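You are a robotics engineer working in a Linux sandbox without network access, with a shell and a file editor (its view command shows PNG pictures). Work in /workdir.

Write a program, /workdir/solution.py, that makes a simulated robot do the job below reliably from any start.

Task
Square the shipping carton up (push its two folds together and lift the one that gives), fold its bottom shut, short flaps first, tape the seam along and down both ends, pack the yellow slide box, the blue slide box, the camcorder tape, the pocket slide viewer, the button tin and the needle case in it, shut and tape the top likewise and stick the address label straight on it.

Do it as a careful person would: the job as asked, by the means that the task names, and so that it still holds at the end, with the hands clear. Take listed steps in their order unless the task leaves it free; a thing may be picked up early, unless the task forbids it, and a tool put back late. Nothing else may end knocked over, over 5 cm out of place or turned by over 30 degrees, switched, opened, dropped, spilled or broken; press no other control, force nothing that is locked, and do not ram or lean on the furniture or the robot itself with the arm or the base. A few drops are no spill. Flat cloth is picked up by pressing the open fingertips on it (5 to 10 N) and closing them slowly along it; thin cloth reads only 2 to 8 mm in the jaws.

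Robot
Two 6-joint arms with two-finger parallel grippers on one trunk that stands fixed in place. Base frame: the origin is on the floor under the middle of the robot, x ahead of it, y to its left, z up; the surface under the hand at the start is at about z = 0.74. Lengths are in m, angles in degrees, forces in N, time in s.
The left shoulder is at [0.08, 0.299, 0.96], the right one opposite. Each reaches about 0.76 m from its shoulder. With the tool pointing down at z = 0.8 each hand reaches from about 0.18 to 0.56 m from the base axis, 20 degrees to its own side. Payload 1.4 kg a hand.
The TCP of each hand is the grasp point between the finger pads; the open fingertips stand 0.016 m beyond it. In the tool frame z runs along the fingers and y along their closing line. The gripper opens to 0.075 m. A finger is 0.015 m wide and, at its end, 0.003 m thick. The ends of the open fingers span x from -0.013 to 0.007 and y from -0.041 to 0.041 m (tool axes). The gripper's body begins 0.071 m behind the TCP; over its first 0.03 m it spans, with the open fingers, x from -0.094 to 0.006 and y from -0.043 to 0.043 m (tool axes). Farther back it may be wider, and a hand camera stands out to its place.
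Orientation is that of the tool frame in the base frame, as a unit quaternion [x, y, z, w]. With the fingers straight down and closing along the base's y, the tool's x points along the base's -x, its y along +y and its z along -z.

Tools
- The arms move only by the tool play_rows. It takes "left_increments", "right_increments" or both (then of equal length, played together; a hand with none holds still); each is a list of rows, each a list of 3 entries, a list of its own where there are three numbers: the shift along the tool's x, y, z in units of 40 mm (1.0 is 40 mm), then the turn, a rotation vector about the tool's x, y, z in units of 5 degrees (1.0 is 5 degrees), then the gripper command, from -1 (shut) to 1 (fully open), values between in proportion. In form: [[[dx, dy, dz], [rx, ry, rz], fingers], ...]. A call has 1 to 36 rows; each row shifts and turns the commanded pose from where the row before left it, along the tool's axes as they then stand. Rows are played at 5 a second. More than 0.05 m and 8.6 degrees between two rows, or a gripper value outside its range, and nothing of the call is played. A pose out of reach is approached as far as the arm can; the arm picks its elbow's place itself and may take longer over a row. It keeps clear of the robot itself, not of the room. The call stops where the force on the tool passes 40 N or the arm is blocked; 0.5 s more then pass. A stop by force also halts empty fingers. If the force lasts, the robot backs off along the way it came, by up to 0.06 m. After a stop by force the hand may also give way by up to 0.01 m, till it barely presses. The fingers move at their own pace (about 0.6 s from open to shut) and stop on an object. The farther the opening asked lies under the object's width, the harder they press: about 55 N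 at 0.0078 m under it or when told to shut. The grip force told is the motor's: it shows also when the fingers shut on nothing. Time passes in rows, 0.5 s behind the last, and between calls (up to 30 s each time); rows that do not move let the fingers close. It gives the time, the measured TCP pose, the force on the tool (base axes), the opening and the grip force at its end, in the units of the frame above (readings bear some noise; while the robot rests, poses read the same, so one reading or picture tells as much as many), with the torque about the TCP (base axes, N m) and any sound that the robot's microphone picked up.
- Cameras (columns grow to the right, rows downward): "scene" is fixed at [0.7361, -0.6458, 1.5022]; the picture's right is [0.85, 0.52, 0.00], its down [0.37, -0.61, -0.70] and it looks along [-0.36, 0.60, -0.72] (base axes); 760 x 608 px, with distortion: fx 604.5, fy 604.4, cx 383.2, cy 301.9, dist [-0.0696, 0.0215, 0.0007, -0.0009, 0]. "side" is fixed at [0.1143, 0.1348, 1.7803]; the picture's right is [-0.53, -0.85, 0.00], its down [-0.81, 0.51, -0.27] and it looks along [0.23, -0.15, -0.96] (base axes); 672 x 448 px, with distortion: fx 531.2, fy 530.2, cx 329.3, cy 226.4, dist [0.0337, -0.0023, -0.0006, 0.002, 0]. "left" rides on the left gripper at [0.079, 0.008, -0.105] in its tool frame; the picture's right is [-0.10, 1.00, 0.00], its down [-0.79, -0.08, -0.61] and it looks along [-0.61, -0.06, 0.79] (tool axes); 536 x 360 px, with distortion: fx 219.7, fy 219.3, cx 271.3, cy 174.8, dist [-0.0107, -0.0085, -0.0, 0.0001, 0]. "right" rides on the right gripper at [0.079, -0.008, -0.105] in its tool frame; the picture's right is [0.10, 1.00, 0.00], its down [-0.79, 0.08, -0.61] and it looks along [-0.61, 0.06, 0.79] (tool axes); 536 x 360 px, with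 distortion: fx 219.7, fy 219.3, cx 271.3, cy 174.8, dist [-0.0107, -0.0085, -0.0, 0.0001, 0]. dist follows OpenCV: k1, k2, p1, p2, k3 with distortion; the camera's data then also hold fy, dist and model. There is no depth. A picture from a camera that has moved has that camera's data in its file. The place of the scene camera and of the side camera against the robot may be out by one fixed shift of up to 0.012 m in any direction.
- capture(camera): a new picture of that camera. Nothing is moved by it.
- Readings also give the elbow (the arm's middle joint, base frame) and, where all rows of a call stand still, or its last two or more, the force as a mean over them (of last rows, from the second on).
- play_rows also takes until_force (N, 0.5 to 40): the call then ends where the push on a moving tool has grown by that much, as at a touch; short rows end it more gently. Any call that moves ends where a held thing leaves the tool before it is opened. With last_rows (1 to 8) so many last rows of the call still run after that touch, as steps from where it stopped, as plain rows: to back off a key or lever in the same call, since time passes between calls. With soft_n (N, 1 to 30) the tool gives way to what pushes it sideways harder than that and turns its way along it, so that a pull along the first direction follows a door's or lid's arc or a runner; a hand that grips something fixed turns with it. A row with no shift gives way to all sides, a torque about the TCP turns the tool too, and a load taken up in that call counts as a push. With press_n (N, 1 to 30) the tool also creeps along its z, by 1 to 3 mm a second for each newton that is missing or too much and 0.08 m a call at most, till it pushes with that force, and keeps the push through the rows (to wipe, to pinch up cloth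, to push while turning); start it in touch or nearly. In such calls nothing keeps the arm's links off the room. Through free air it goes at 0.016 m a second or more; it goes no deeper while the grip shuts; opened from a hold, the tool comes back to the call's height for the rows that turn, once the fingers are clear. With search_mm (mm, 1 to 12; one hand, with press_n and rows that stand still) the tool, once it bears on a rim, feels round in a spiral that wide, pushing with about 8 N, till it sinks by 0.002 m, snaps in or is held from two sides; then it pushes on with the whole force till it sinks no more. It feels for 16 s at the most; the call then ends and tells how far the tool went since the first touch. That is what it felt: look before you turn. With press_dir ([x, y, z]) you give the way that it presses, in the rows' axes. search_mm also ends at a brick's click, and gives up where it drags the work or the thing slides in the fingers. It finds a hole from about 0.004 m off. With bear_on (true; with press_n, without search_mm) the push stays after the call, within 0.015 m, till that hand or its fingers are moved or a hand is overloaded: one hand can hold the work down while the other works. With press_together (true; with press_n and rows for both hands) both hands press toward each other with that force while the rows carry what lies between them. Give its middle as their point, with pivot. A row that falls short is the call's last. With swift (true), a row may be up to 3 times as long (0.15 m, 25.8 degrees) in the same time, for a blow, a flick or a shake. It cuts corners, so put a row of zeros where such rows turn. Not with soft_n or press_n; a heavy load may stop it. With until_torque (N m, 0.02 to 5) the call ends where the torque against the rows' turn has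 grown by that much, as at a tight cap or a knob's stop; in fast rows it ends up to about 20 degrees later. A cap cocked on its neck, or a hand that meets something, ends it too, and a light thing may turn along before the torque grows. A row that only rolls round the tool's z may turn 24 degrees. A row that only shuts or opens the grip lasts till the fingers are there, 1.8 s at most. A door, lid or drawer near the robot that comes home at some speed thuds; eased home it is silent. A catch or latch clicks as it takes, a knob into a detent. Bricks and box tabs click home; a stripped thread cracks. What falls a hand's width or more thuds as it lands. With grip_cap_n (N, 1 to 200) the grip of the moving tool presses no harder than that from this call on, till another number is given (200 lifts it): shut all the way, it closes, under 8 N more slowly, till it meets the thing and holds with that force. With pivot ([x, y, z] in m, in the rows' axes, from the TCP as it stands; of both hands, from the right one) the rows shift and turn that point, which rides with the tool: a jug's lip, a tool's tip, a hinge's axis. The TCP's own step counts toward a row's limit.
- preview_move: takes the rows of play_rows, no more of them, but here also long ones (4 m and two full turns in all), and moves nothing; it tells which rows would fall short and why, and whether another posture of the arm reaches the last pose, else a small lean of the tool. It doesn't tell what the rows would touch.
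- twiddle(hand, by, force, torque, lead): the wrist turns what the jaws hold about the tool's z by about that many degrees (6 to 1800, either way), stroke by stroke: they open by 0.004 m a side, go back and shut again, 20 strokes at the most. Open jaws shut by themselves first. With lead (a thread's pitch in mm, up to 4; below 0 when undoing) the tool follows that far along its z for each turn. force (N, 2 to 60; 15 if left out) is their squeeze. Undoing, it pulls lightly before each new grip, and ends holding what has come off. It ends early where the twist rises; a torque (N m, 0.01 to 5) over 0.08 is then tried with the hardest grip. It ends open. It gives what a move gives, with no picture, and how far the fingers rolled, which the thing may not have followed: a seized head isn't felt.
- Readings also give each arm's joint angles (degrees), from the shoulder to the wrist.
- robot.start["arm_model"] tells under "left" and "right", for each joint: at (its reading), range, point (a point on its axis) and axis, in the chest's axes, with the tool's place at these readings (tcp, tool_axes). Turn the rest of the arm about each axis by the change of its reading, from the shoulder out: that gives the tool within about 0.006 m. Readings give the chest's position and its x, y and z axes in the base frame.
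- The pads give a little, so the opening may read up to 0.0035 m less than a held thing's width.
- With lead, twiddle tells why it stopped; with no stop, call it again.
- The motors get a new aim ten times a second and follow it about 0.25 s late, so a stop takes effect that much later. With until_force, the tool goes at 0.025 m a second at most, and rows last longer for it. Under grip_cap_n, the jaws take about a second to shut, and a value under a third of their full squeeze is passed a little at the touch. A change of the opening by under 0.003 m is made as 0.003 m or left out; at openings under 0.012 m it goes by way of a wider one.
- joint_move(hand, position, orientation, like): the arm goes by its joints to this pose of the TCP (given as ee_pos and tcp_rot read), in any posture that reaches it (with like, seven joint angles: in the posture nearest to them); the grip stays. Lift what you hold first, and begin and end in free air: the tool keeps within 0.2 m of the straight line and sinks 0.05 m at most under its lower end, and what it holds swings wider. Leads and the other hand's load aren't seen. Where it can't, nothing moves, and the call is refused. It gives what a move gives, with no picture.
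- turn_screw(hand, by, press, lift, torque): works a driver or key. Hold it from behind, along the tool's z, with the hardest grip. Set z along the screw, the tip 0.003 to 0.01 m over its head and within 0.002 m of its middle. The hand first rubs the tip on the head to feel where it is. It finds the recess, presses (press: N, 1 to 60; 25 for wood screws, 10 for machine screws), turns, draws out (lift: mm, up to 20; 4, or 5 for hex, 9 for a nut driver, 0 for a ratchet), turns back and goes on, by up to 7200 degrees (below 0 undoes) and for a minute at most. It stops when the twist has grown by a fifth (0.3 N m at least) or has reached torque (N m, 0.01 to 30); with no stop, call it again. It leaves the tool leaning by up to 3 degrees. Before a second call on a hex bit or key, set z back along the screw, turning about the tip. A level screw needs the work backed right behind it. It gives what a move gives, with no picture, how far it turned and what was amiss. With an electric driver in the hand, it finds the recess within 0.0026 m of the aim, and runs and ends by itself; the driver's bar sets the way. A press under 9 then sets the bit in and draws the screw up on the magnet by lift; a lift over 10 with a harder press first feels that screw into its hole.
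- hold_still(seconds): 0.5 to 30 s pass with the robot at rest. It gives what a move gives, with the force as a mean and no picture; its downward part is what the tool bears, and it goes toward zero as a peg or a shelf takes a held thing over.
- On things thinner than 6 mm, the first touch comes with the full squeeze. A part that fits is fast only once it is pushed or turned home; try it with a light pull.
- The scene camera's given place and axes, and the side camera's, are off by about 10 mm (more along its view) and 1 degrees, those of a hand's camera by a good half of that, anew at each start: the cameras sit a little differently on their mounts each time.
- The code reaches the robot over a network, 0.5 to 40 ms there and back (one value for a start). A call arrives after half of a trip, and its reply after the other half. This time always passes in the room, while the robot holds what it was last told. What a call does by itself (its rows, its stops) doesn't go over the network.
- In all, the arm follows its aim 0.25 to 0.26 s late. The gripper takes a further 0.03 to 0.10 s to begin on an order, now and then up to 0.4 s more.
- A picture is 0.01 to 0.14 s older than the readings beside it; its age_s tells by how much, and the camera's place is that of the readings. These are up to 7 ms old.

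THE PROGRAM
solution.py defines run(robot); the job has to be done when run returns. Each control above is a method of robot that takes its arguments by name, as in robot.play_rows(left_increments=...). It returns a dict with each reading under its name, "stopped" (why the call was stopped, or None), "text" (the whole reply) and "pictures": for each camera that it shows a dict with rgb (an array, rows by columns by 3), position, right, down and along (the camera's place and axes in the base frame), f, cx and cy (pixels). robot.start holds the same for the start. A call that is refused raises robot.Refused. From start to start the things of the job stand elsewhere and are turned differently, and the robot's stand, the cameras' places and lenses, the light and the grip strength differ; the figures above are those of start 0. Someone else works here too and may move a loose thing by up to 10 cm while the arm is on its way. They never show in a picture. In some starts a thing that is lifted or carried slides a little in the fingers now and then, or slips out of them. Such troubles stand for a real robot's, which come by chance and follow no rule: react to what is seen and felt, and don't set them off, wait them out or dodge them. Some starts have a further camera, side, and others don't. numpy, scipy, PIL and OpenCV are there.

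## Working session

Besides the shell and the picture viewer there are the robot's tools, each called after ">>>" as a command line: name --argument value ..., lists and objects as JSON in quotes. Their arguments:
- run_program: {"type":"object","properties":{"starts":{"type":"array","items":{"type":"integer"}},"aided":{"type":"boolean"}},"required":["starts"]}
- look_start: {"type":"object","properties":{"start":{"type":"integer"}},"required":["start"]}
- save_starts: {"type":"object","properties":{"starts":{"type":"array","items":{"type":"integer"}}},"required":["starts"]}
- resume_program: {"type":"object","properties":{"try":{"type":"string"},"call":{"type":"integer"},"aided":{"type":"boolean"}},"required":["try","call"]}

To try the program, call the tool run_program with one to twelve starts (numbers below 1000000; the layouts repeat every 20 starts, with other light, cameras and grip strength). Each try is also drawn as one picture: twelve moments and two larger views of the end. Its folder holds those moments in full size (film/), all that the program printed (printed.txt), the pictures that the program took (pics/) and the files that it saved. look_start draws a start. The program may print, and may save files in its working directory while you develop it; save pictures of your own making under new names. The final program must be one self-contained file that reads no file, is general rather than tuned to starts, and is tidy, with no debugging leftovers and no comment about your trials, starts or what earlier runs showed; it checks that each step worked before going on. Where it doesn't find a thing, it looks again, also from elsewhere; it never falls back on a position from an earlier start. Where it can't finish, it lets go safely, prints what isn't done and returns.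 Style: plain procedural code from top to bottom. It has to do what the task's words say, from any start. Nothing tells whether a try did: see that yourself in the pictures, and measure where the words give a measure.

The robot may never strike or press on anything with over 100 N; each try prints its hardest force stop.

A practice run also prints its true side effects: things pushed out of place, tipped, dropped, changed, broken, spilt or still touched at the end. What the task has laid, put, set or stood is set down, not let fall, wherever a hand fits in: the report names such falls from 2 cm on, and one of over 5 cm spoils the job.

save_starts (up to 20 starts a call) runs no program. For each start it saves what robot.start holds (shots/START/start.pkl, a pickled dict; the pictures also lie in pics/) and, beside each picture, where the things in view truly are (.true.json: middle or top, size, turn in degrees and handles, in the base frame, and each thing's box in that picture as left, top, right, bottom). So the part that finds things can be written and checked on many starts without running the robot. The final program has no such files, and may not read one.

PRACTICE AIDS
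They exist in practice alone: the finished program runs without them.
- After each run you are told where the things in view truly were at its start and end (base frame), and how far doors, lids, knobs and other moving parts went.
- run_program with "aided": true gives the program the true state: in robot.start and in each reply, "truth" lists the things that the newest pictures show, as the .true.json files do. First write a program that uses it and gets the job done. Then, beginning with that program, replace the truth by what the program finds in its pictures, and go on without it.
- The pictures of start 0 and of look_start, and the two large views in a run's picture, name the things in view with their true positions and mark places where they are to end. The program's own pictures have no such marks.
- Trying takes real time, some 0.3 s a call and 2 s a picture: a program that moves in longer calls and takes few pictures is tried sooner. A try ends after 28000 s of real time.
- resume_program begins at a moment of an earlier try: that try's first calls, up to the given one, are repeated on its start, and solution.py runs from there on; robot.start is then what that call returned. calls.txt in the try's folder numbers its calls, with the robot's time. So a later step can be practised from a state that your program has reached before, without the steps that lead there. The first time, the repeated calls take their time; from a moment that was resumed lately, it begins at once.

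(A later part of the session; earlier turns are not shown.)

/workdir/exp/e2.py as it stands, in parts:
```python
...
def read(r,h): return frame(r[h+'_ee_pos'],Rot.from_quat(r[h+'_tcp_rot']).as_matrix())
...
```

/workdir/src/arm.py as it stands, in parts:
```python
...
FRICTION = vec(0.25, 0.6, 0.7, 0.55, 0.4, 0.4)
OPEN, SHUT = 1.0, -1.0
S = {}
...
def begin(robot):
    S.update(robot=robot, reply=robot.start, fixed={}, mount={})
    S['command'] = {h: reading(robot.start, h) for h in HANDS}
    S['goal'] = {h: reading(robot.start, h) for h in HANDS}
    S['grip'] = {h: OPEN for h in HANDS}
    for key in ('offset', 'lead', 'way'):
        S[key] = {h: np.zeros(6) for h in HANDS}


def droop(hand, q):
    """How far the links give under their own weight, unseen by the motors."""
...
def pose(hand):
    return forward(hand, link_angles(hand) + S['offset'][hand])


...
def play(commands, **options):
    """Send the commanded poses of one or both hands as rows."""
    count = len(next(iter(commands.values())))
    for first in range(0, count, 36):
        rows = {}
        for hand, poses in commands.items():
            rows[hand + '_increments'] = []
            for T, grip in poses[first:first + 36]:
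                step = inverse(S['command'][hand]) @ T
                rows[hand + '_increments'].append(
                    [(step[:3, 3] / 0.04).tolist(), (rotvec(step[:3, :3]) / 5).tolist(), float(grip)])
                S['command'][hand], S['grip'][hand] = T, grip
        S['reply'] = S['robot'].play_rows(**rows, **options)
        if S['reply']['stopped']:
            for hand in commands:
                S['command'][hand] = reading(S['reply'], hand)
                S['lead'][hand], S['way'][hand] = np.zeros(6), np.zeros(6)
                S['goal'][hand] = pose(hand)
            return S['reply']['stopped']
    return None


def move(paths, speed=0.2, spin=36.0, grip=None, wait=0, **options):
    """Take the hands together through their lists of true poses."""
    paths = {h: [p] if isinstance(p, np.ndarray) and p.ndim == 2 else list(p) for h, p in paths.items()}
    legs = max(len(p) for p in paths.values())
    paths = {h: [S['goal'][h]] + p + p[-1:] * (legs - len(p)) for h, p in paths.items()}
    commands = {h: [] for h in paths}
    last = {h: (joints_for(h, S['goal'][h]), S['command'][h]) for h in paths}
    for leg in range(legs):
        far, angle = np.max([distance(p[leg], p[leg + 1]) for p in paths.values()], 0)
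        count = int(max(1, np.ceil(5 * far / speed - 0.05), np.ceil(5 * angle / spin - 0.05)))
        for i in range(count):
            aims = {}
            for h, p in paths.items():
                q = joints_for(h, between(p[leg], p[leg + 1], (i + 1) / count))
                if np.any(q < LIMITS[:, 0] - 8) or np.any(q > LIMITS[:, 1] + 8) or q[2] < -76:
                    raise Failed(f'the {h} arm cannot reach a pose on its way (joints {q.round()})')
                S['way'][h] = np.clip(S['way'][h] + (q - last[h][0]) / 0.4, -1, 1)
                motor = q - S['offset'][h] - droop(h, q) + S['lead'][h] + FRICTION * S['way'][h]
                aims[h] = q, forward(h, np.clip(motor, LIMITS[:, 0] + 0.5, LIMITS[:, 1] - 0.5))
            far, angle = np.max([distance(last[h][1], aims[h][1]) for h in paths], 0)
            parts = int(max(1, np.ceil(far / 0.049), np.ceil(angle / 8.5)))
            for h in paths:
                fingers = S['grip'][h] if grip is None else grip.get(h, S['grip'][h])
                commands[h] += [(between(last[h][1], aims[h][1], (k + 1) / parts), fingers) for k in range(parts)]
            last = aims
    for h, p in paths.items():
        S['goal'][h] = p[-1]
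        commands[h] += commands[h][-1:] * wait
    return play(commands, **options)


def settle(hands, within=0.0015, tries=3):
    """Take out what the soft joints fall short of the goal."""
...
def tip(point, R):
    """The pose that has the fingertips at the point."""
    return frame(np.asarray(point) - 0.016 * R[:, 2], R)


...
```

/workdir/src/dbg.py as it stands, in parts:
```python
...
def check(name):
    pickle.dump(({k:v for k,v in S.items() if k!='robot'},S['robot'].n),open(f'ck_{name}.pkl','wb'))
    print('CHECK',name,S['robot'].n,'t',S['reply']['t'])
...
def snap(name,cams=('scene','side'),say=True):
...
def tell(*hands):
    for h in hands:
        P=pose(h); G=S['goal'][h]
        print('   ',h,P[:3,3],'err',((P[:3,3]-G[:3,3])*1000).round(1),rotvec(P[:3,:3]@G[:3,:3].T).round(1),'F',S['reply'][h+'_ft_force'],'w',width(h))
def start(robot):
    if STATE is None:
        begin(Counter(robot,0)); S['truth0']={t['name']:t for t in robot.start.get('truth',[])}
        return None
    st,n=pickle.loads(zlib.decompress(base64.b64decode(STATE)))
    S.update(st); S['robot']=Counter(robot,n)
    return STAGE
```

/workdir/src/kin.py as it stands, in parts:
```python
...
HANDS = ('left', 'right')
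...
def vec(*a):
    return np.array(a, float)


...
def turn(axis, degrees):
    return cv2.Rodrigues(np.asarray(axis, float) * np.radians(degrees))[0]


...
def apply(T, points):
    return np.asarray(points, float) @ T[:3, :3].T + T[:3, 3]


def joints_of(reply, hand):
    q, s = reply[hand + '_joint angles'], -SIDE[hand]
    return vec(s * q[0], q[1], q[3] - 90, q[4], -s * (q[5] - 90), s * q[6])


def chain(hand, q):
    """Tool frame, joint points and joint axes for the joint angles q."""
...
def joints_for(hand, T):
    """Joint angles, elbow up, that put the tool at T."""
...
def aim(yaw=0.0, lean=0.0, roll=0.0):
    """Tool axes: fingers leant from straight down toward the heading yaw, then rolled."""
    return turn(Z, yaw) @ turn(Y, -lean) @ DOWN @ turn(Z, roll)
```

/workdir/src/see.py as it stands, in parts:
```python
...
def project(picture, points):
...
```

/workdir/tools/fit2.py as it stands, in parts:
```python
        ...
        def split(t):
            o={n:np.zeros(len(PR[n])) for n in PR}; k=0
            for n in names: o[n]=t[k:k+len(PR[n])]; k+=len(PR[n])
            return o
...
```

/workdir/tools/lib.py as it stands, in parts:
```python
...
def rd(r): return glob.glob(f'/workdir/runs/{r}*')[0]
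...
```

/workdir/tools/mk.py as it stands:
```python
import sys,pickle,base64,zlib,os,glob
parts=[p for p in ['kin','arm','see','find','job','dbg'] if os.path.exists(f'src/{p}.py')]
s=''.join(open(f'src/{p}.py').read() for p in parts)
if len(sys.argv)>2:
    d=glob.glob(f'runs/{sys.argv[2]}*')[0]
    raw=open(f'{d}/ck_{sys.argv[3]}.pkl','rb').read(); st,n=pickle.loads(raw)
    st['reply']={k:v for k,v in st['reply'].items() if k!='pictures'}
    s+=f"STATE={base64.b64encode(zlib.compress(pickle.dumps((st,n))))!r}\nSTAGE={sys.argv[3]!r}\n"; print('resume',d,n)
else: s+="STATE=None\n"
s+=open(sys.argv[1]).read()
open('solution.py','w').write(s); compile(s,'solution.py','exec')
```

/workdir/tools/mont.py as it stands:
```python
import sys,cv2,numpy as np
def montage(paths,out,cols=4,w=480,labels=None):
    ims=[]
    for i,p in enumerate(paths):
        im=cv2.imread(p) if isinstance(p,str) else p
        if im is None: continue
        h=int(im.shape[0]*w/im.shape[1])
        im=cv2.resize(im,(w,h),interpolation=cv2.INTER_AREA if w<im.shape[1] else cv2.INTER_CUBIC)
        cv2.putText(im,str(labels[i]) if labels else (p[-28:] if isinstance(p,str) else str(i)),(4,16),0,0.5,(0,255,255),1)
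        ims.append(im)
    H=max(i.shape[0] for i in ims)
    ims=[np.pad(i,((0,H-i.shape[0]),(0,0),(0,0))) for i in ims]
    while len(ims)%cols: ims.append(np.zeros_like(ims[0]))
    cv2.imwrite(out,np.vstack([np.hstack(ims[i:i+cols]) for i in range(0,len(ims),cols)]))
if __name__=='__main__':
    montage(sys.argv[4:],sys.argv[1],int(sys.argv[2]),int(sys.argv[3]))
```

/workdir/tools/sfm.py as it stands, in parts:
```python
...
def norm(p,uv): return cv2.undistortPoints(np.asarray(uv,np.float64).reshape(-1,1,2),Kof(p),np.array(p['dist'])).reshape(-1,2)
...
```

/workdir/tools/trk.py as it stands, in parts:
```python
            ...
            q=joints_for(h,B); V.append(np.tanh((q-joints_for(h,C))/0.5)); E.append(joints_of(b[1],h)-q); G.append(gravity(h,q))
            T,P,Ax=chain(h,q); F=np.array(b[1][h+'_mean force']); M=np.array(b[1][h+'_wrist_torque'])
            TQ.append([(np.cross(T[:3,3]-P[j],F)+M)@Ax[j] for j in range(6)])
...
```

>>> run_program --starts '[14]' --aided true

```text
start 14: the program ran to its end; ended at 109 s after 88 calls; force stops 0; side effects: keep board is still touched; keep carton right is still touched; keep carton back is still touched; keep carton left is still touched; picture: runs/005_start14/film.png
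truly, at the start (base frame, m): shipping carton middle [0.313, 0.042, 0.751], turned -90.0 degrees; yellow slide box middle [0.533, 0.291, 0.762], turned 116.0 degrees; shipping carton inside top [0.271, 0.042, 0.827], turned -90.0 degrees; blue slide box middle [0.485, 0.381, 0.764], turned 169.0 degrees; camcorder tape middle [0.336, 0.228, 0.758], turned 0.0 degrees; pocket slide viewer middle [0.231, 0.227, 0.766], turned -90.0 degrees; button tin middle [0.268, 0.307, 0.762], turned -74.0 degrees; needle case middle [0.345, 0.374, 0.759], turned 103.0 degrees; address label middle [0.421, -0.457, 0.824], turned -90.0 degrees; shipping carton back bottom flap middle [0.227, -0.108, 0.76], turned to 0.0 degrees (shut 90.0, open 0.0); shipping carton back wall middle [0.314, -0.107, 0.76], turned to 178.0 degrees (shut 90.0, open 0.0); shipping carton front bottom flap middle [0.226, 0.042, 0.751], turned to 0.0 degrees (shut 90.0, open 0.0); packing board middle [0.343, -0.062, 0.744], turned -90.0 degrees; shipping carton left bottom flap middle [0.23, 0.077, 0.757], turned to 0.0 degrees (shut 90.0, open 0.0); shipping carton left wall middle [0.312, 0.078, 0.757], turned to 2.0 degrees (shut 90.0, open 0.0); shipping carton right bottom flap middle [0.232, -0.143, 0.753], turned to -0.0 degrees (shut 90.0, open 0.0)
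truly, at the end (base frame, m): shipping carton middle [0.321, 0.078, 0.783], turned -88.0 degrees; yellow slide box middle [0.533, 0.291, 0.762], turned 116.0 degrees; shipping carton inside top [0.28, 0.099, 0.857], turned -88.0 degrees; blue slide box middle [0.485, 0.381, 0.764], turned 169.0 degrees; camcorder tape middle [0.336, 0.228, 0.758], turned 0.0 degrees; pocket slide viewer middle [0.231, 0.227, 0.766], turned -90.0 degrees; button tin middle [0.268, 0.307, 0.762], turned -74.0 degrees; needle case middle [0.345, 0.374, 0.759], turned 103.0 degrees; address label middle [0.421, -0.457, 0.824], turned -90.0 degrees; shipping carton left wall middle [0.32, 0.114, 0.779], turned to 2.0 degrees (shut 90.0, open 0.0); shipping carton right wall middle [0.328, -0.099, 0.838], turned to 2.0 degrees (shut 90.0, open 0.0); shipping carton right bottom flap middle [0.246, -0.101, 0.84], turned to -0.0 degrees (shut 90.0, open 0.0); shipping carton left bottom flap middle [0.238, 0.111, 0.781], turned to 0.0 degrees (shut 90.0, open 0.0); shipping carton back wall middle [0.327, -0.063, 0.835], turned to 178.0 degrees (shut 90.0, open 0.0); shipping carton left top flap middle [0.402, 0.116, 0.778], turned to 0.0 degrees (shut 90.0, open 0.0); shipping carton back bottom flap middle [0.241, -0.066, 0.836], turned to 0.0 degrees (shut 90.0, open 0.0)
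truly, parts that move: shipping carton back bottom flap turns from 90 (shut) to 0 (open) degrees: 0 at the start, 0 to 0 on the way, 0 at the end; shipping carton back wall turns from 90 (shut) to 0 (open) degrees: 178 at the start, 178 to 178 on the way, 178 at the end; shipping carton front bottom flap turns from 90 (shut) to 0 (open) degrees: 0 at the start, 0 to 0 on the way, 0 at the end; shipping carton left bottom flap turns from 90 (shut) to 0 (open) degrees: 0 at the start, 0 to 0 on the way, 0 at the end; shipping carton left wall turns from 90 (shut) to 0 (open) degrees: 2 at the start, 2 to 2 on the way, 2 at the end; shipping carton right bottom flap turns from 90 (shut) to 0 (open) degrees: -0 at the start, -0 to -0 on the way, -0 at the end; shipping carton right wall turns from 90 (shut) to 0 (open) degrees: 2 at the start, 2 to 2 on the way, 2 at the end; shipping carton left top flap turns from 90 (shut) to 0 (open) degrees: 0 at the start, 0 to 0 on the way, 0 at the end
4 -13.7  -2.2] [-3.1 -0.1 -0.4] F [-1.4, -5.7, 2.9] w 0.0
5 push [0.313, 0.039, 0.751] -89.0 0 lw=2 rw=2 rbf=0 lbf=0 bw=178 ltf=0
    left [0.294 0.157 0.766] err [-1.7 19.7  1.5] [4.3 0.3 0.2] F [-1.4, 7.7, 5.6] w 0.0
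    right [ 0.296 -0.222  0.765] err [ -0.2 -18.1  -2.1] [-4.3 -0.2 -0.5] F [-1.4, -6.7, 5.8] w 0.0
6 lift5 [0.312, 0.039, 0.754] -90.0 1 lw=2 rw=2 rbf=0 lbf=0 bw=178 ltf=0
    left [0.294 0.158 0.766] err [-1.3 18.3  1.7] [4.2 0.1 0.1] F [1.5, 2.8, 6.4] w 0.0
    right [ 0.293 -0.222  0.775] err [ -2.4 -16.8  -5.1] [-4.6  0.2 -0.4] F [-0.3, -1.9, -1.9] w 0.0
7 lift10 [0.313, 0.04, 0.758] -89.0 3 lw=2 rw=2 rbf=0 lbf=0 bw=178 ltf=0
    left [0.294 0.159 0.766] err [-1.5 17.1  1.7] [ 3.8 -0.   0.5] F [-0.5, 2.9, 3.5] w 0.0
    right [ 0.295 -0.222  0.787] err [ -1.  -16.4  -4.5] [-4.2  0.4 -0.6] F [0.3, -2.2, -2.5] w 0.0
8 lift20 [0.313, 0.04, 0.764] -89.0 7 lw=2 rw=2 rbf=0 lbf=0 bw=178 ltf=0
    left [0.295 0.16  0.766] err [-1.2 14.   1.7] [ 3.2 -0.1  0.6] F [1.5, 1.7, 6.6] w 0.0
    right [ 0.296 -0.22   0.81 ] err [  0.  -17.1  -5.6] [-4.3  0.  -0.6] F [-0.5, -3.5, -0.8] w 0.0
9 lift30 [0.313, 0.041, 0.771] -89.0 10 lw=2 rw=2 rbf=0 lbf=0 bw=178 ltf=0 bbf=0
    left [0.294 0.161 0.766] err [-1.4 11.1  1.6] [2.4 0.2 0.3] F [1.2, 2.5, 5.6] w 0.0
    right [ 0.296 -0.217  0.831] err [  0.7 -20.4  -6.7] [-5.4 -0.1 -1. ] F [0.0, -4.6, -0.6] w 0.0
10 lift45 [0.314, 0.048, 0.779] -89.0 15 lw=2 rw=2 rbf=0 lbf=0 bw=178 ltf=0 bbf=0
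    left [0.295 0.167 0.766] err [-0.3 11.6  1.9] [ 2.3 -0.   0.6] F [0.8, 4.3, 4.2] w 0.0
    right [ 0.298 -0.205  0.858] err [  1.9 -27.   -9.3] [-7.4 -0.5 -1.6] F [1.1, -8.2, 0.5] w 0.0
11 lift60 [0.316, 0.058, 0.785] -89.0 18 lw=2 rw=2 rbf=0 lbf=0 bw=178 ltf=0 bbf=0
    left [0.296 0.175 0.766] err [ 0.6 13.6  2.1] [ 2.9 -0.   1.2] F [1.2, 6.3, 7.7] w 0.0
    right [ 0.299 -0.192  0.877] err [  3.7 -38.6 -12.8] [-10.2  -0.7  -2.2] F [0.4, -11.8, 1.6] w 0.0
12 lift75 [0.318, 0.069, 0.786] -89.0 18 lw=2 rw=2 rbf=0 lbf=0 bw=178 ltf=0 bbf=0
    left [0.298 0.187 0.765] err [ 1.8 23.7  1.7] [5.1 0.2 2. ] F [0.2, 11.4, 17.8] w 0.0
    right [ 0.301 -0.177  0.882] err [  5.4 -59.  -20.7] [-15.3  -1.3  -4.1] F [-1.1, -21.7, 4.9] w 0.0
13 lift90 [0.321, 0.078, 0.783] -88.0 17 lw=2 rw=2 rbf=0 lbf=0 bw=178 ltf=0 bbf=0
    left [0.299 0.196 0.765] err [ 2.8 32.2  1.9] [7.  0.1 2.8] F [-2.2, 16.5, 22.6] w 0.0
    right [ 0.306 -0.169  0.872] err [ 10.4 -88.4 -34.7] [-22.8  -1.5  -7. ] F [0.5, -28.7, 8.7] w 0.0
CHECK sq 88 t 109.2
```

```bash
cd /workdir; head -32 runs/005_start14/printed.txt | cut -c1-260; cat > tools/sv.py <<'E'
# sv.py run pattern [cols width] [cx cy cz r]: montage of snaps, cropped about a point
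exec(open('/workdir/tools/lib.py').read())
r,pat=sys.argv[1:3]; cols=int(sys.argv[3]); w=int(sys.argv[4]); ims=[];labs=[]
fs=sorted(sum([glob.glob(f'{rd(r)}/snap_{q}.png') for q in pat.split(',')],[]))
for f in fs:
    base,cam=f[:-4].rsplit('_',1); p=[q for q in pickle.load(open(base+'.pkl','rb'))[0] if q['name']==cam][0]
    im=p['rgb'][...,::-1].copy()
    if cam in HANDS: im=cv2.resize(cv2.rotate(im,cv2.ROTATE_180)[:,28:508],(w,w*3//4),interpolation=cv2.INTER_CUBIC)
    elif len(sys.argv)>5:
        c=np.array(sys.argv[5:8],float); u=project(p,c); k=w/(2*float(sys.argv[8])*p['f']/np.linalg.norm(c-p['T'][:3,3]))
        im=cv2.warpAffine(im,np.array([[k,0,w/2-k*u[0]],[0,k,w*3/8-k*u[1]]]),(w,w*3//4),flags=cv2.INTER_CUBIC)
    ims.append((255*(im/255.)**0.8).astype(np.uint8)); labs.append(os.path.basename(base)[5:])
montage(ims,'/workdir/v/m.png',cols,w,labs)
E
python3 tools/sv.py 005 '00*,01*,11*,13*' 3 500 0.31 -0.03 0.83 0.3
```

```text
(np.int64(5526), np.float64(0.2688442374186265), array([ 0.191, -0.034, -0.268,  0.214,  0.052,  0.082, -0.123, -0.029]))
{'left': array([ 0.223, -0.72 , -0.064,  1.178,  2.806, -0.942]), 'right': array([ 1.771, -1.151,  0.276, -2.057, -1.092, -2.706])} {'left': array([ 0.082,  0.011, -0.108]), 'right': array([ 0.072, -0.007, -0.096])}
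CHECK cal 51 t 66.7
0 above [0.313, 0.042, 0.751] -90.0 0 lw=2 rw=2 lbf=0 rbf=0 ltf=0 bw=178
0.765
    left [0.294 0.167 0.78 ] err [-1.4  1.4 -0.9] [-0.1  0.3  0.2] F [0.1, 0.6, 0.8] w 0.0
    right [ 0.293 -0.235  0.779] err [-2.7 -1.  -1.6] [-0.1  0.5 -0.1] F [0.1, -0.3, 0.8] w 0.0
0.757
    left [0.294 0.166 0.771] err [-1.5  1.  -1.9] [0.  0.3 0.1] F [0.2, -0.3, 0.5] w 0.0
    right [ 0.293 -0.235  0.771] err [-3.3 -1.1 -1.7] [-0.1  0.5 -0.1] F [0.0, -0.6, 0.7] w 0.0
0.753
    left [0.294 0.166 0.768] err [-1.7  1.  -1.3] [-0.   0.2  0.1] F [0.0, 0.0, 0.1] w 0.0
    right [ 0.293 -0.234  0.767] err [-3.1 -0.4 -1.6] [-0.1  0.6 -0.1] F [0.7, -0.2, 0.6] w 0.0
0.749
    left [0.294 0.167 0.766] err [-1.3  1.7  1.2] [-0.   0.2  0.3] F [0.3, 2.2, 5.7] w 0.0
    right [ 0.293 -0.234  0.765] err [-3.2 -0.2  0.7] [-0.1  0.5 -0.1] F [-1.4, -0.8, 4.1] w 0.0
0.745
    left [0.294 0.166 0.766] err [-1.6  0.9  4.8] [-0.   0.2  0.1] F [-1.5, 1.4, 8.0] w 0.0
    right [ 0.293 -0.235  0.765] err [-3.  -0.6  4.6] [-0.1  0.5 -0.1] F [-1.5, -2.1, 10.1] w 0.0
0.741
    left [0.294 0.167 0.765] err [-1.8  1.1  8.7] [0.  0.3 0.1] F [-1.7, 2.1, 12.0] w 0.0
    right [ 0.293 -0.234  0.765] err [-2.9 -0.4  8.4] [ 0.   0.6 -0.2] F [-2.0, -4.0, 16.5] w 0.0
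0.737
    left [0.294 0.166 0.765] err [-1.8  1.  12.3] [-0.   0.2  0.1] F [-1.9, 3.8, 17.8] w 0.0
    right [ 0.293 -0.235  0.764] err [-2.9 -0.8 12.2] [ 0.6  0.8 -0.6] F [-3.4, -6.4, 21.9] w 0.0
CHECK down 62 t 94.1
1 push [0.313, 0.04, 0.751] -90.0 0 lw=2 rw=2 rbf=0 lbf=0 bw=178 ltf=0
    left [0.294 0.159 0.769] err [-1.6  1.9  3.9] [0.1 0.1 0. ] F [-0.3, 0.2, -0.2] w 0.0
    right [ 0.295 -0.224  0.767] err [-0.9  0.3  0. ] [0.5 0.3 0. ] F [-0.5, -0.8, -0.7] w 0.0
2 push [0.313, 0.039, 0.751] -90.0 0 lw=2 rw=2 rbf=0 lbf=0 bw=178 ltf=0
    left [0.294 0.159 0.768] err [-1.3  6.3  3. ] [1.2 0.2 0.4] F [-1.9, 4.1, 2.0] w 0.0
    right [ 0.296 -0.224  0.767] err [-0.2 -4.8 -0.8] [-0.6  0.1 -0.2] F [-1.0, -1.7, -1.3] w 0.0
```

View /workdir/v/m.png

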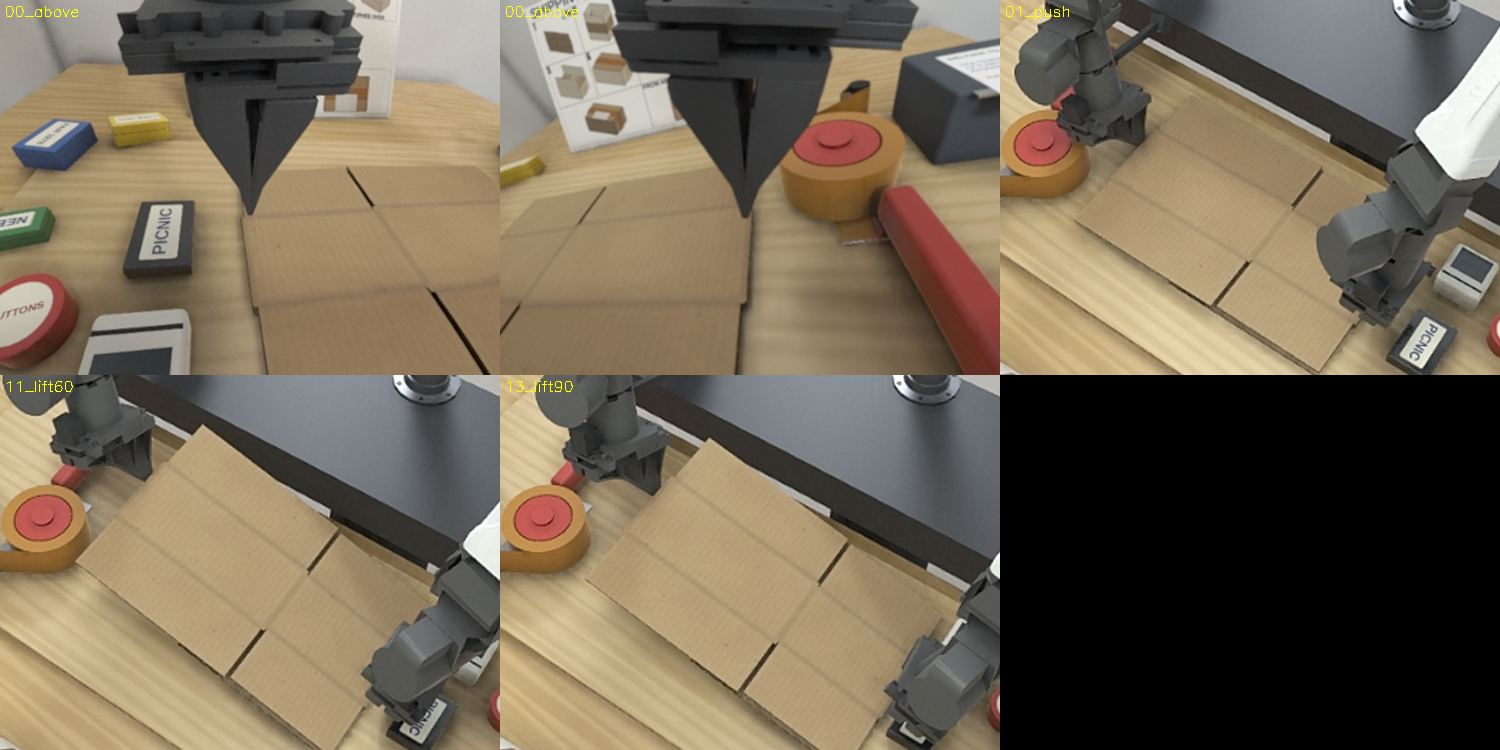

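```bash
cd /workdir; python3 - <<'E'
exec(open('tools/lib.py').read())
st,n=pickle.load(open(rd('005')+'/ck_sq.pkl','rb')); S.update(st)
for h in HANDS:
    q=joints_of(S['reply'],h); T,P,A=chain(h,q); F=np.array(S['reply'][h+'_ft_force']); M=np.array(S['reply'][h+'_wrist_torque'])
    tq=((np.cross(T[:3,3]-P,F)+M)*A).sum(1); d=q-joints_for(h,S['command'][h]); print(tq,d,tq/np.radians(d))
s=open('src/arm.py').read()
s=s.replace("OPEN, SHUT","STIFFNESS = vec(80, 80, 80, 10, 10, 10)\nOPEN, SHUT",1)
s=s.replace("def move(paths, speed=0.2, spin=36.0, grip=None, wait=0, **options):","""def give(hand, q, force, at=(0, 0, 0.016)):
    \"\"\"The degrees by which the joints' aims must lead for the hand to push with the force at a point of the tool.\"\"\"
    T, P, A = chain(hand, q)
    return np.degrees((np.cross(apply(T, at) - P, force) * A).sum(1) / STIFFNESS)


def move(paths, speed=0.2, spin=36.0, grip=None, push=None, wait=0, least=1, **options):""")
s=s.replace("count = int(max(1, np.ceil(5 * far","count = int(max(least, np.ceil(5 * far")
s=s.replace("""    for leg in range(legs):
""","""    push = {h: np.asarray((push or {}).get(h, np.zeros(3)), float) for h in paths}
    for leg in range(legs):
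""")
s=s.replace("""                motor = q - S['offset'][h] - droop(h, q) + S['lead'][h] + FRICTION * S['way'][h]
""","""                force = S['push'][h] + (push[h] - S['push'][h]) * (leg + (i + 1) / count) / legs
                motor = (q - S['offset'][h] - droop(h, q) + S['lead'][h] + FRICTION * S['way'][h]
                         + give(h, q, force) + give(h, q, *S['load'][h]))
""")
s=s.replace("        S['goal'][h] = p[-1]\n","        S['goal'][h], S['push'][h] = p[-1], push[h]\n")
s=s.replace("                S['goal'][hand] = pose(hand)\n","                S['goal'][hand], S['push'][hand] = pose(hand), np.zeros(3)\n")
s=s.replace("    for key in ('offset'","    S['push'] = {h: np.zeros(3) for h in HANDS}\n    S['load'] = {h: (np.zeros(3), np.zeros(3)) for h in HANDS}\n    for key in ('offset'")
open('src/arm.py','w').write(s)
s=open('src/dbg.py').read()
s=s.replace("    S.update(st); S['robot']","    begin(robot); S.update(st); S['robot']")
open('src/dbg.py','w').write(s)
E
cat > exp/e5.py <<'E'
def run(robot):
    start(robot)
    cx,cy,_=S['truth0']['shipping carton']['centre']
    x=cx-0.03
    RL=turn(X,-42)@aim(0,3); RR=turn(X,15)@aim(0,3)
    move({'left':tip([x,cy+0.145,0.753],turn(X,-30)@aim(0,3)),'right':tip([x,cy-0.27,0.752],RR)},speed=0.08)
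    move({'right':tip([x,cy-0.235,0.752],RR)},speed=0.04)
    T=snap('slid',['scene']); cy=T['shipping carton']['centre'][1]
    RR=turn(X,40)@aim(0,3)
    for z in (0.7525,0.754,0.7555,0.757,0.7585):
        move({'left':tip([x,cy+0.118,0.7515],RL),'right':tip([x,cy-0.268,z],RR)},speed=0.05,least=3); settle(HANDS,0.001,2); tell(*HANDS)
        move({'left':tip([x,cy+0.111,0.7515],RL),'right':tip([x,cy-0.261,z],RR)},speed=0.02)
        for F in (10,25):
            move({h:S['goal'][h] for h in HANDS},push={'left':[0,-F,-1],'right':[0,F,1]},least=4)
            T=snap('push',['scene']); tell(*HANDS)
            a=T['shipping carton left wall']['now']
            if a>4: break
        if a>4: break
        move({h:S['goal'][h] for h in HANDS},least=4)
    check('sq')
E
python3 tools/mk.py exp/e5.py 005 down
```

```text
[ 3.725 -4.245 -1.068  0.933  0.681  0.167] [ 2.661 -3.424 -1.004  5.983  6.884  1.699] [80.187 71.023 60.954  8.935  5.668  5.62 ]
[-6.931 -1.388  0.585  1.66  -3.914 -1.193] [ -5.82   -1.423   0.545  10.739 -21.172  -7.804] [68.233 55.879 61.419  8.858 10.593  8.759]
resume runs/005_start14 62
```

>>> resume_program --try "005_start14" --call 62 --aided true

```text
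start 14: the program ran to its end; ended at 136 s after 48 calls; force stops 0; side effects: keep board is still touched; keep carton back bottom is still touched; picture: runs/006_start14/film.png
truly, at the start (base frame, m): shipping carton middle [0.313, 0.042, 0.751], turned -90.0 degrees; yellow slide box middle [0.533, 0.291, 0.762], turned 116.0 degrees; shipping carton inside top [0.271, 0.042, 0.827], turned -90.0 degrees; blue slide box middle [0.485, 0.381, 0.764], turned 169.0 degrees; camcorder tape middle [0.336, 0.228, 0.758], turned 0.0 degrees; pocket slide viewer middle [0.231, 0.227, 0.766], turned -90.0 degrees; button tin middle [0.268, 0.307, 0.762], turned -74.0 degrees; needle case middle [0.345, 0.374, 0.759], turned 103.0 degrees; address label middle [0.421, -0.457, 0.824], turned -90.0 degrees; shipping carton back bottom flap middle [0.227, -0.108, 0.76], turned to 0.0 degrees (shut 90.0, open 0.0); shipping carton back wall middle [0.314, -0.107, 0.76], turned to 178.0 degrees (shut 90.0, open 0.0); shipping carton front bottom flap middle [0.226, 0.042, 0.751], turned to 0.0 degrees (shut 90.0, open 0.0); packing board middle [0.343, -0.062, 0.744], turned -90.0 degrees; shipping carton left bottom flap middle [0.23, 0.077, 0.757], turned to 0.0 degrees (shut 90.0, open 0.0); shipping carton left wall middle [0.312, 0.078, 0.757], turned to 2.0 degrees (shut 90.0, open 0.0); shipping carton right bottom flap middle [0.232, -0.143, 0.753], turned to -0.0 degrees (shut 90.0, open 0.0)
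truly, at the end (base frame, m): shipping carton middle [0.317, 0.014, 0.755], turned -84.0 degrees; yellow slide box middle [0.533, 0.291, 0.762], turned 116.0 degrees; shipping carton inside top [0.275, 0.006, 0.831], turned -84.0 degrees; blue slide box middle [0.485, 0.381, 0.764], turned 169.0 degrees; camcorder tape middle [0.336, 0.228, 0.758], turned 0.0 degrees; pocket slide viewer middle [0.231, 0.227, 0.766], turned -90.0 degrees; button tin middle [0.268, 0.307, 0.762], turned -74.0 degrees; needle case middle [0.345, 0.374, 0.759], turned 103.0 degrees; address label middle [0.421, -0.457, 0.824], turned -90.0 degrees; shipping carton right bottom flap middle [0.255, -0.179, 0.751], turned to 0.0 degrees (shut 90.0, open 0.0); shipping carton back bottom flap middle [0.248, -0.145, 0.758], turned to 0.4 degrees (shut 90.0, open 0.0); shipping carton right wall middle [0.337, -0.17, 0.751], turned to 2.0 degrees (shut 90.0, open 0.0); shipping carton back wall middle [0.333, -0.135, 0.758], turned to 178.0 degrees (shut 90.0, open 0.0); shipping carton left wall middle [0.313, 0.048, 0.762], turned to 2.0 degrees (shut 90.0, open 0.0); shipping carton left bottom flap middle [0.231, 0.039, 0.762], turned to 0.0 degrees (shut 90.0, open 0.0); packing board middle [0.343, -0.062, 0.744], turned -90.0 degrees
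truly, parts that move: shipping carton back bottom flap turns from 90 (shut) to 0 (open) degrees: 0 at the start, 0 to 0.4 on the way, 0.4 at the end; shipping carton back wall turns from 90 (shut) to 0 (open) degrees: 178 at the start, 178 to 178 on the way, 178 at the end; shipping carton front bottom flap turns from 90 (shut) to 0 (open) degrees: 0 at the start, 0 to 0 on the way, 0 at the end; shipping carton left bottom flap turns from 90 (shut) to 0 (open) degrees: 0 at the start, 0 to 0 on the way, 0 at the end; shipping carton left wall turns from 90 (shut) to 0 (open) degrees: 2 at the start, 2 to 2 on the way, 2 at the end; shipping carton right bottom flap turns from 90 (shut) to 0 (open) degrees: -0 at the start, -0 to 0.1 on the way, 0 at the end; shipping carton right wall turns from 90 (shut) to 0 (open) degrees: 2 at the start, 2 to 2 on the way, 2 at the end; shipping carton left top flap turns from 90 (shut) to 0 (open) degrees: 0 at the start, 0 to 0 on the way, 0 at the end
8, -1.8, 1.0] w 0.0
4 push [0.308, 0.036, 0.751] -82.0 0 rbf=0 bbf=0 rw=2 lw=2 bw=178 lbf=0 fbf=0
    left [0.266 0.14  0.801] err [-16.5 -45.6  37.4] [-16.6   4.1  -2. ] F [0.2, 0.7, 1.5] w 0.0
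    right [ 0.277 -0.165  0.801] err [-5.1 41.8 34.6] [14.6  0.7  1.3] F [-0.2, -0.5, 0.5] w 0.0
    left [0.284 0.194 0.763] err [ 2.3  1.4 -0.7] [ 0.1 -0.7  0.1] F [1.8, 1.3, 0.9] w 0.0
    right [ 0.289 -0.216  0.77 ] err [ 7.  -1.4  2. ] [-0.3 -2.   0.5] F [0.7, -1.5, 14.9] w 0.0
5 push [0.314, 0.034, 0.754] -86.0 2 rbf=0 rw=2 bbf=0 lw=2 bw=178 lbf=0 ltf=0
    left [0.279 0.169 0.776] err [ -3.6 -17.1  12.2] [-5.7  0.1 -0.9] F [0.5, 0.6, -0.3] w 0.0
    right [ 0.275 -0.194  0.771] err [-6.8 13.1  3.4] [3.7 1.3 0.1] F [0.4, 0.1, 0.3] w 0.0
6 push [0.315, 0.035, 0.751] -86.0 0 rbf=0 bbf=0 rw=2 lw=2 bw=178 lbf=0 fbf=0
    left [0.268 0.138 0.804] err [-13.9 -47.5  40.9] [-17.2   3.2  -2.5] F [0.0, -0.5, -0.6] w 0.0
    right [ 0.263 -0.164  0.796] err [-18.9  43.6  28.6] [15.1  5.2  0.7] F [0.4, 0.5, 0.5] w 0.0
    left [0.284 0.194 0.763] err [ 1.4  1.4 -0.7] [ 0.2 -0.1  0. ] F [0.1, -0.5, 0.8] w 0.0
    right [ 0.281 -0.217  0.77 ] err [-0.8 -2.4  0.6] [-0.6  0.5 -0.1] F [0.4, -0.1, 4.8] w 0.0
7 push [0.316, 0.022, 0.751] -83.0 0 rbf=0 bbf=0 rw=2 bw=178 lw=2 lbf=0 ltf=0
    left [0.275 0.168 0.776] err [ -7.1 -17.2  12.2] [-6.3  1.6 -0.3] F [0.4, -0.6, 1.8] w 0.0
    right [ 0.282 -0.197  0.776] err [ 0.  10.5  6.5] [ 2.6 -1.4  0.9] F [-0.5, -0.5, 0.8] w 0.0
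8 push [0.316, 0.022, 0.751] -83.0 0 rbf=0 bbf=0 rw=2 bw=178 lw=2 lbf=0 fbf=0
    left [0.267 0.14  0.805] err [-15.6 -46.   41.2] [-17.8   4.2  -2. ] F [0.5, 0.6, -0.4] w 0.0
    right [ 0.271 -0.164  0.801] err [-10.9  43.   32. ] [14.6  1.7  1.8] F [-1.2, -0.3, 0.3] w 0.0
    left [0.285 0.194 0.763] err [ 3.   1.4 -0.8] [ 0.1 -0.7  0.2] F [2.1, 0.0, 0.8] w 0.0
    right [ 0.286 -0.216  0.77 ] err [ 4.  -1.6 -0.4] [-0.5 -1.2  0.2] F [-2.4, 0.5, 10.0] w 0.0
9 push [0.319, 0.018, 0.751] -85.0 0 rbf=0 bbf=0 rw=2 bw=178 lw=2 lbf=0
    left [0.276 0.168 0.774] err [ -6.  -17.6  10.9] [-5.1  0.8 -0.6] F [0.1, 1.1, -0.1] w 0.0
    right [ 0.275 -0.194  0.775] err [-6.9 13.4  4.2] [3.9 1.1 0.5] F [0.1, -0.4, 0.4] w 0.0
10 push [0.319, 0.018, 0.751] -85.0 0 rbf=0 bbf=0 bw=178 rw=2 lw=2 lbf=0 fbf=0
    left [0.266 0.14  0.803] err [-15.9 -45.9  39.5] [-16.6   3.8  -2.2] F [0.0, -0.2, 0.8] w 0.0
    right [ 0.264 -0.162  0.803] err [-17.9  45.4  32.1] [15.7  4.6  1.2] F [0.3, -0.3, -0.4] w 0.0
CHECK sq 110 t 136.4
```

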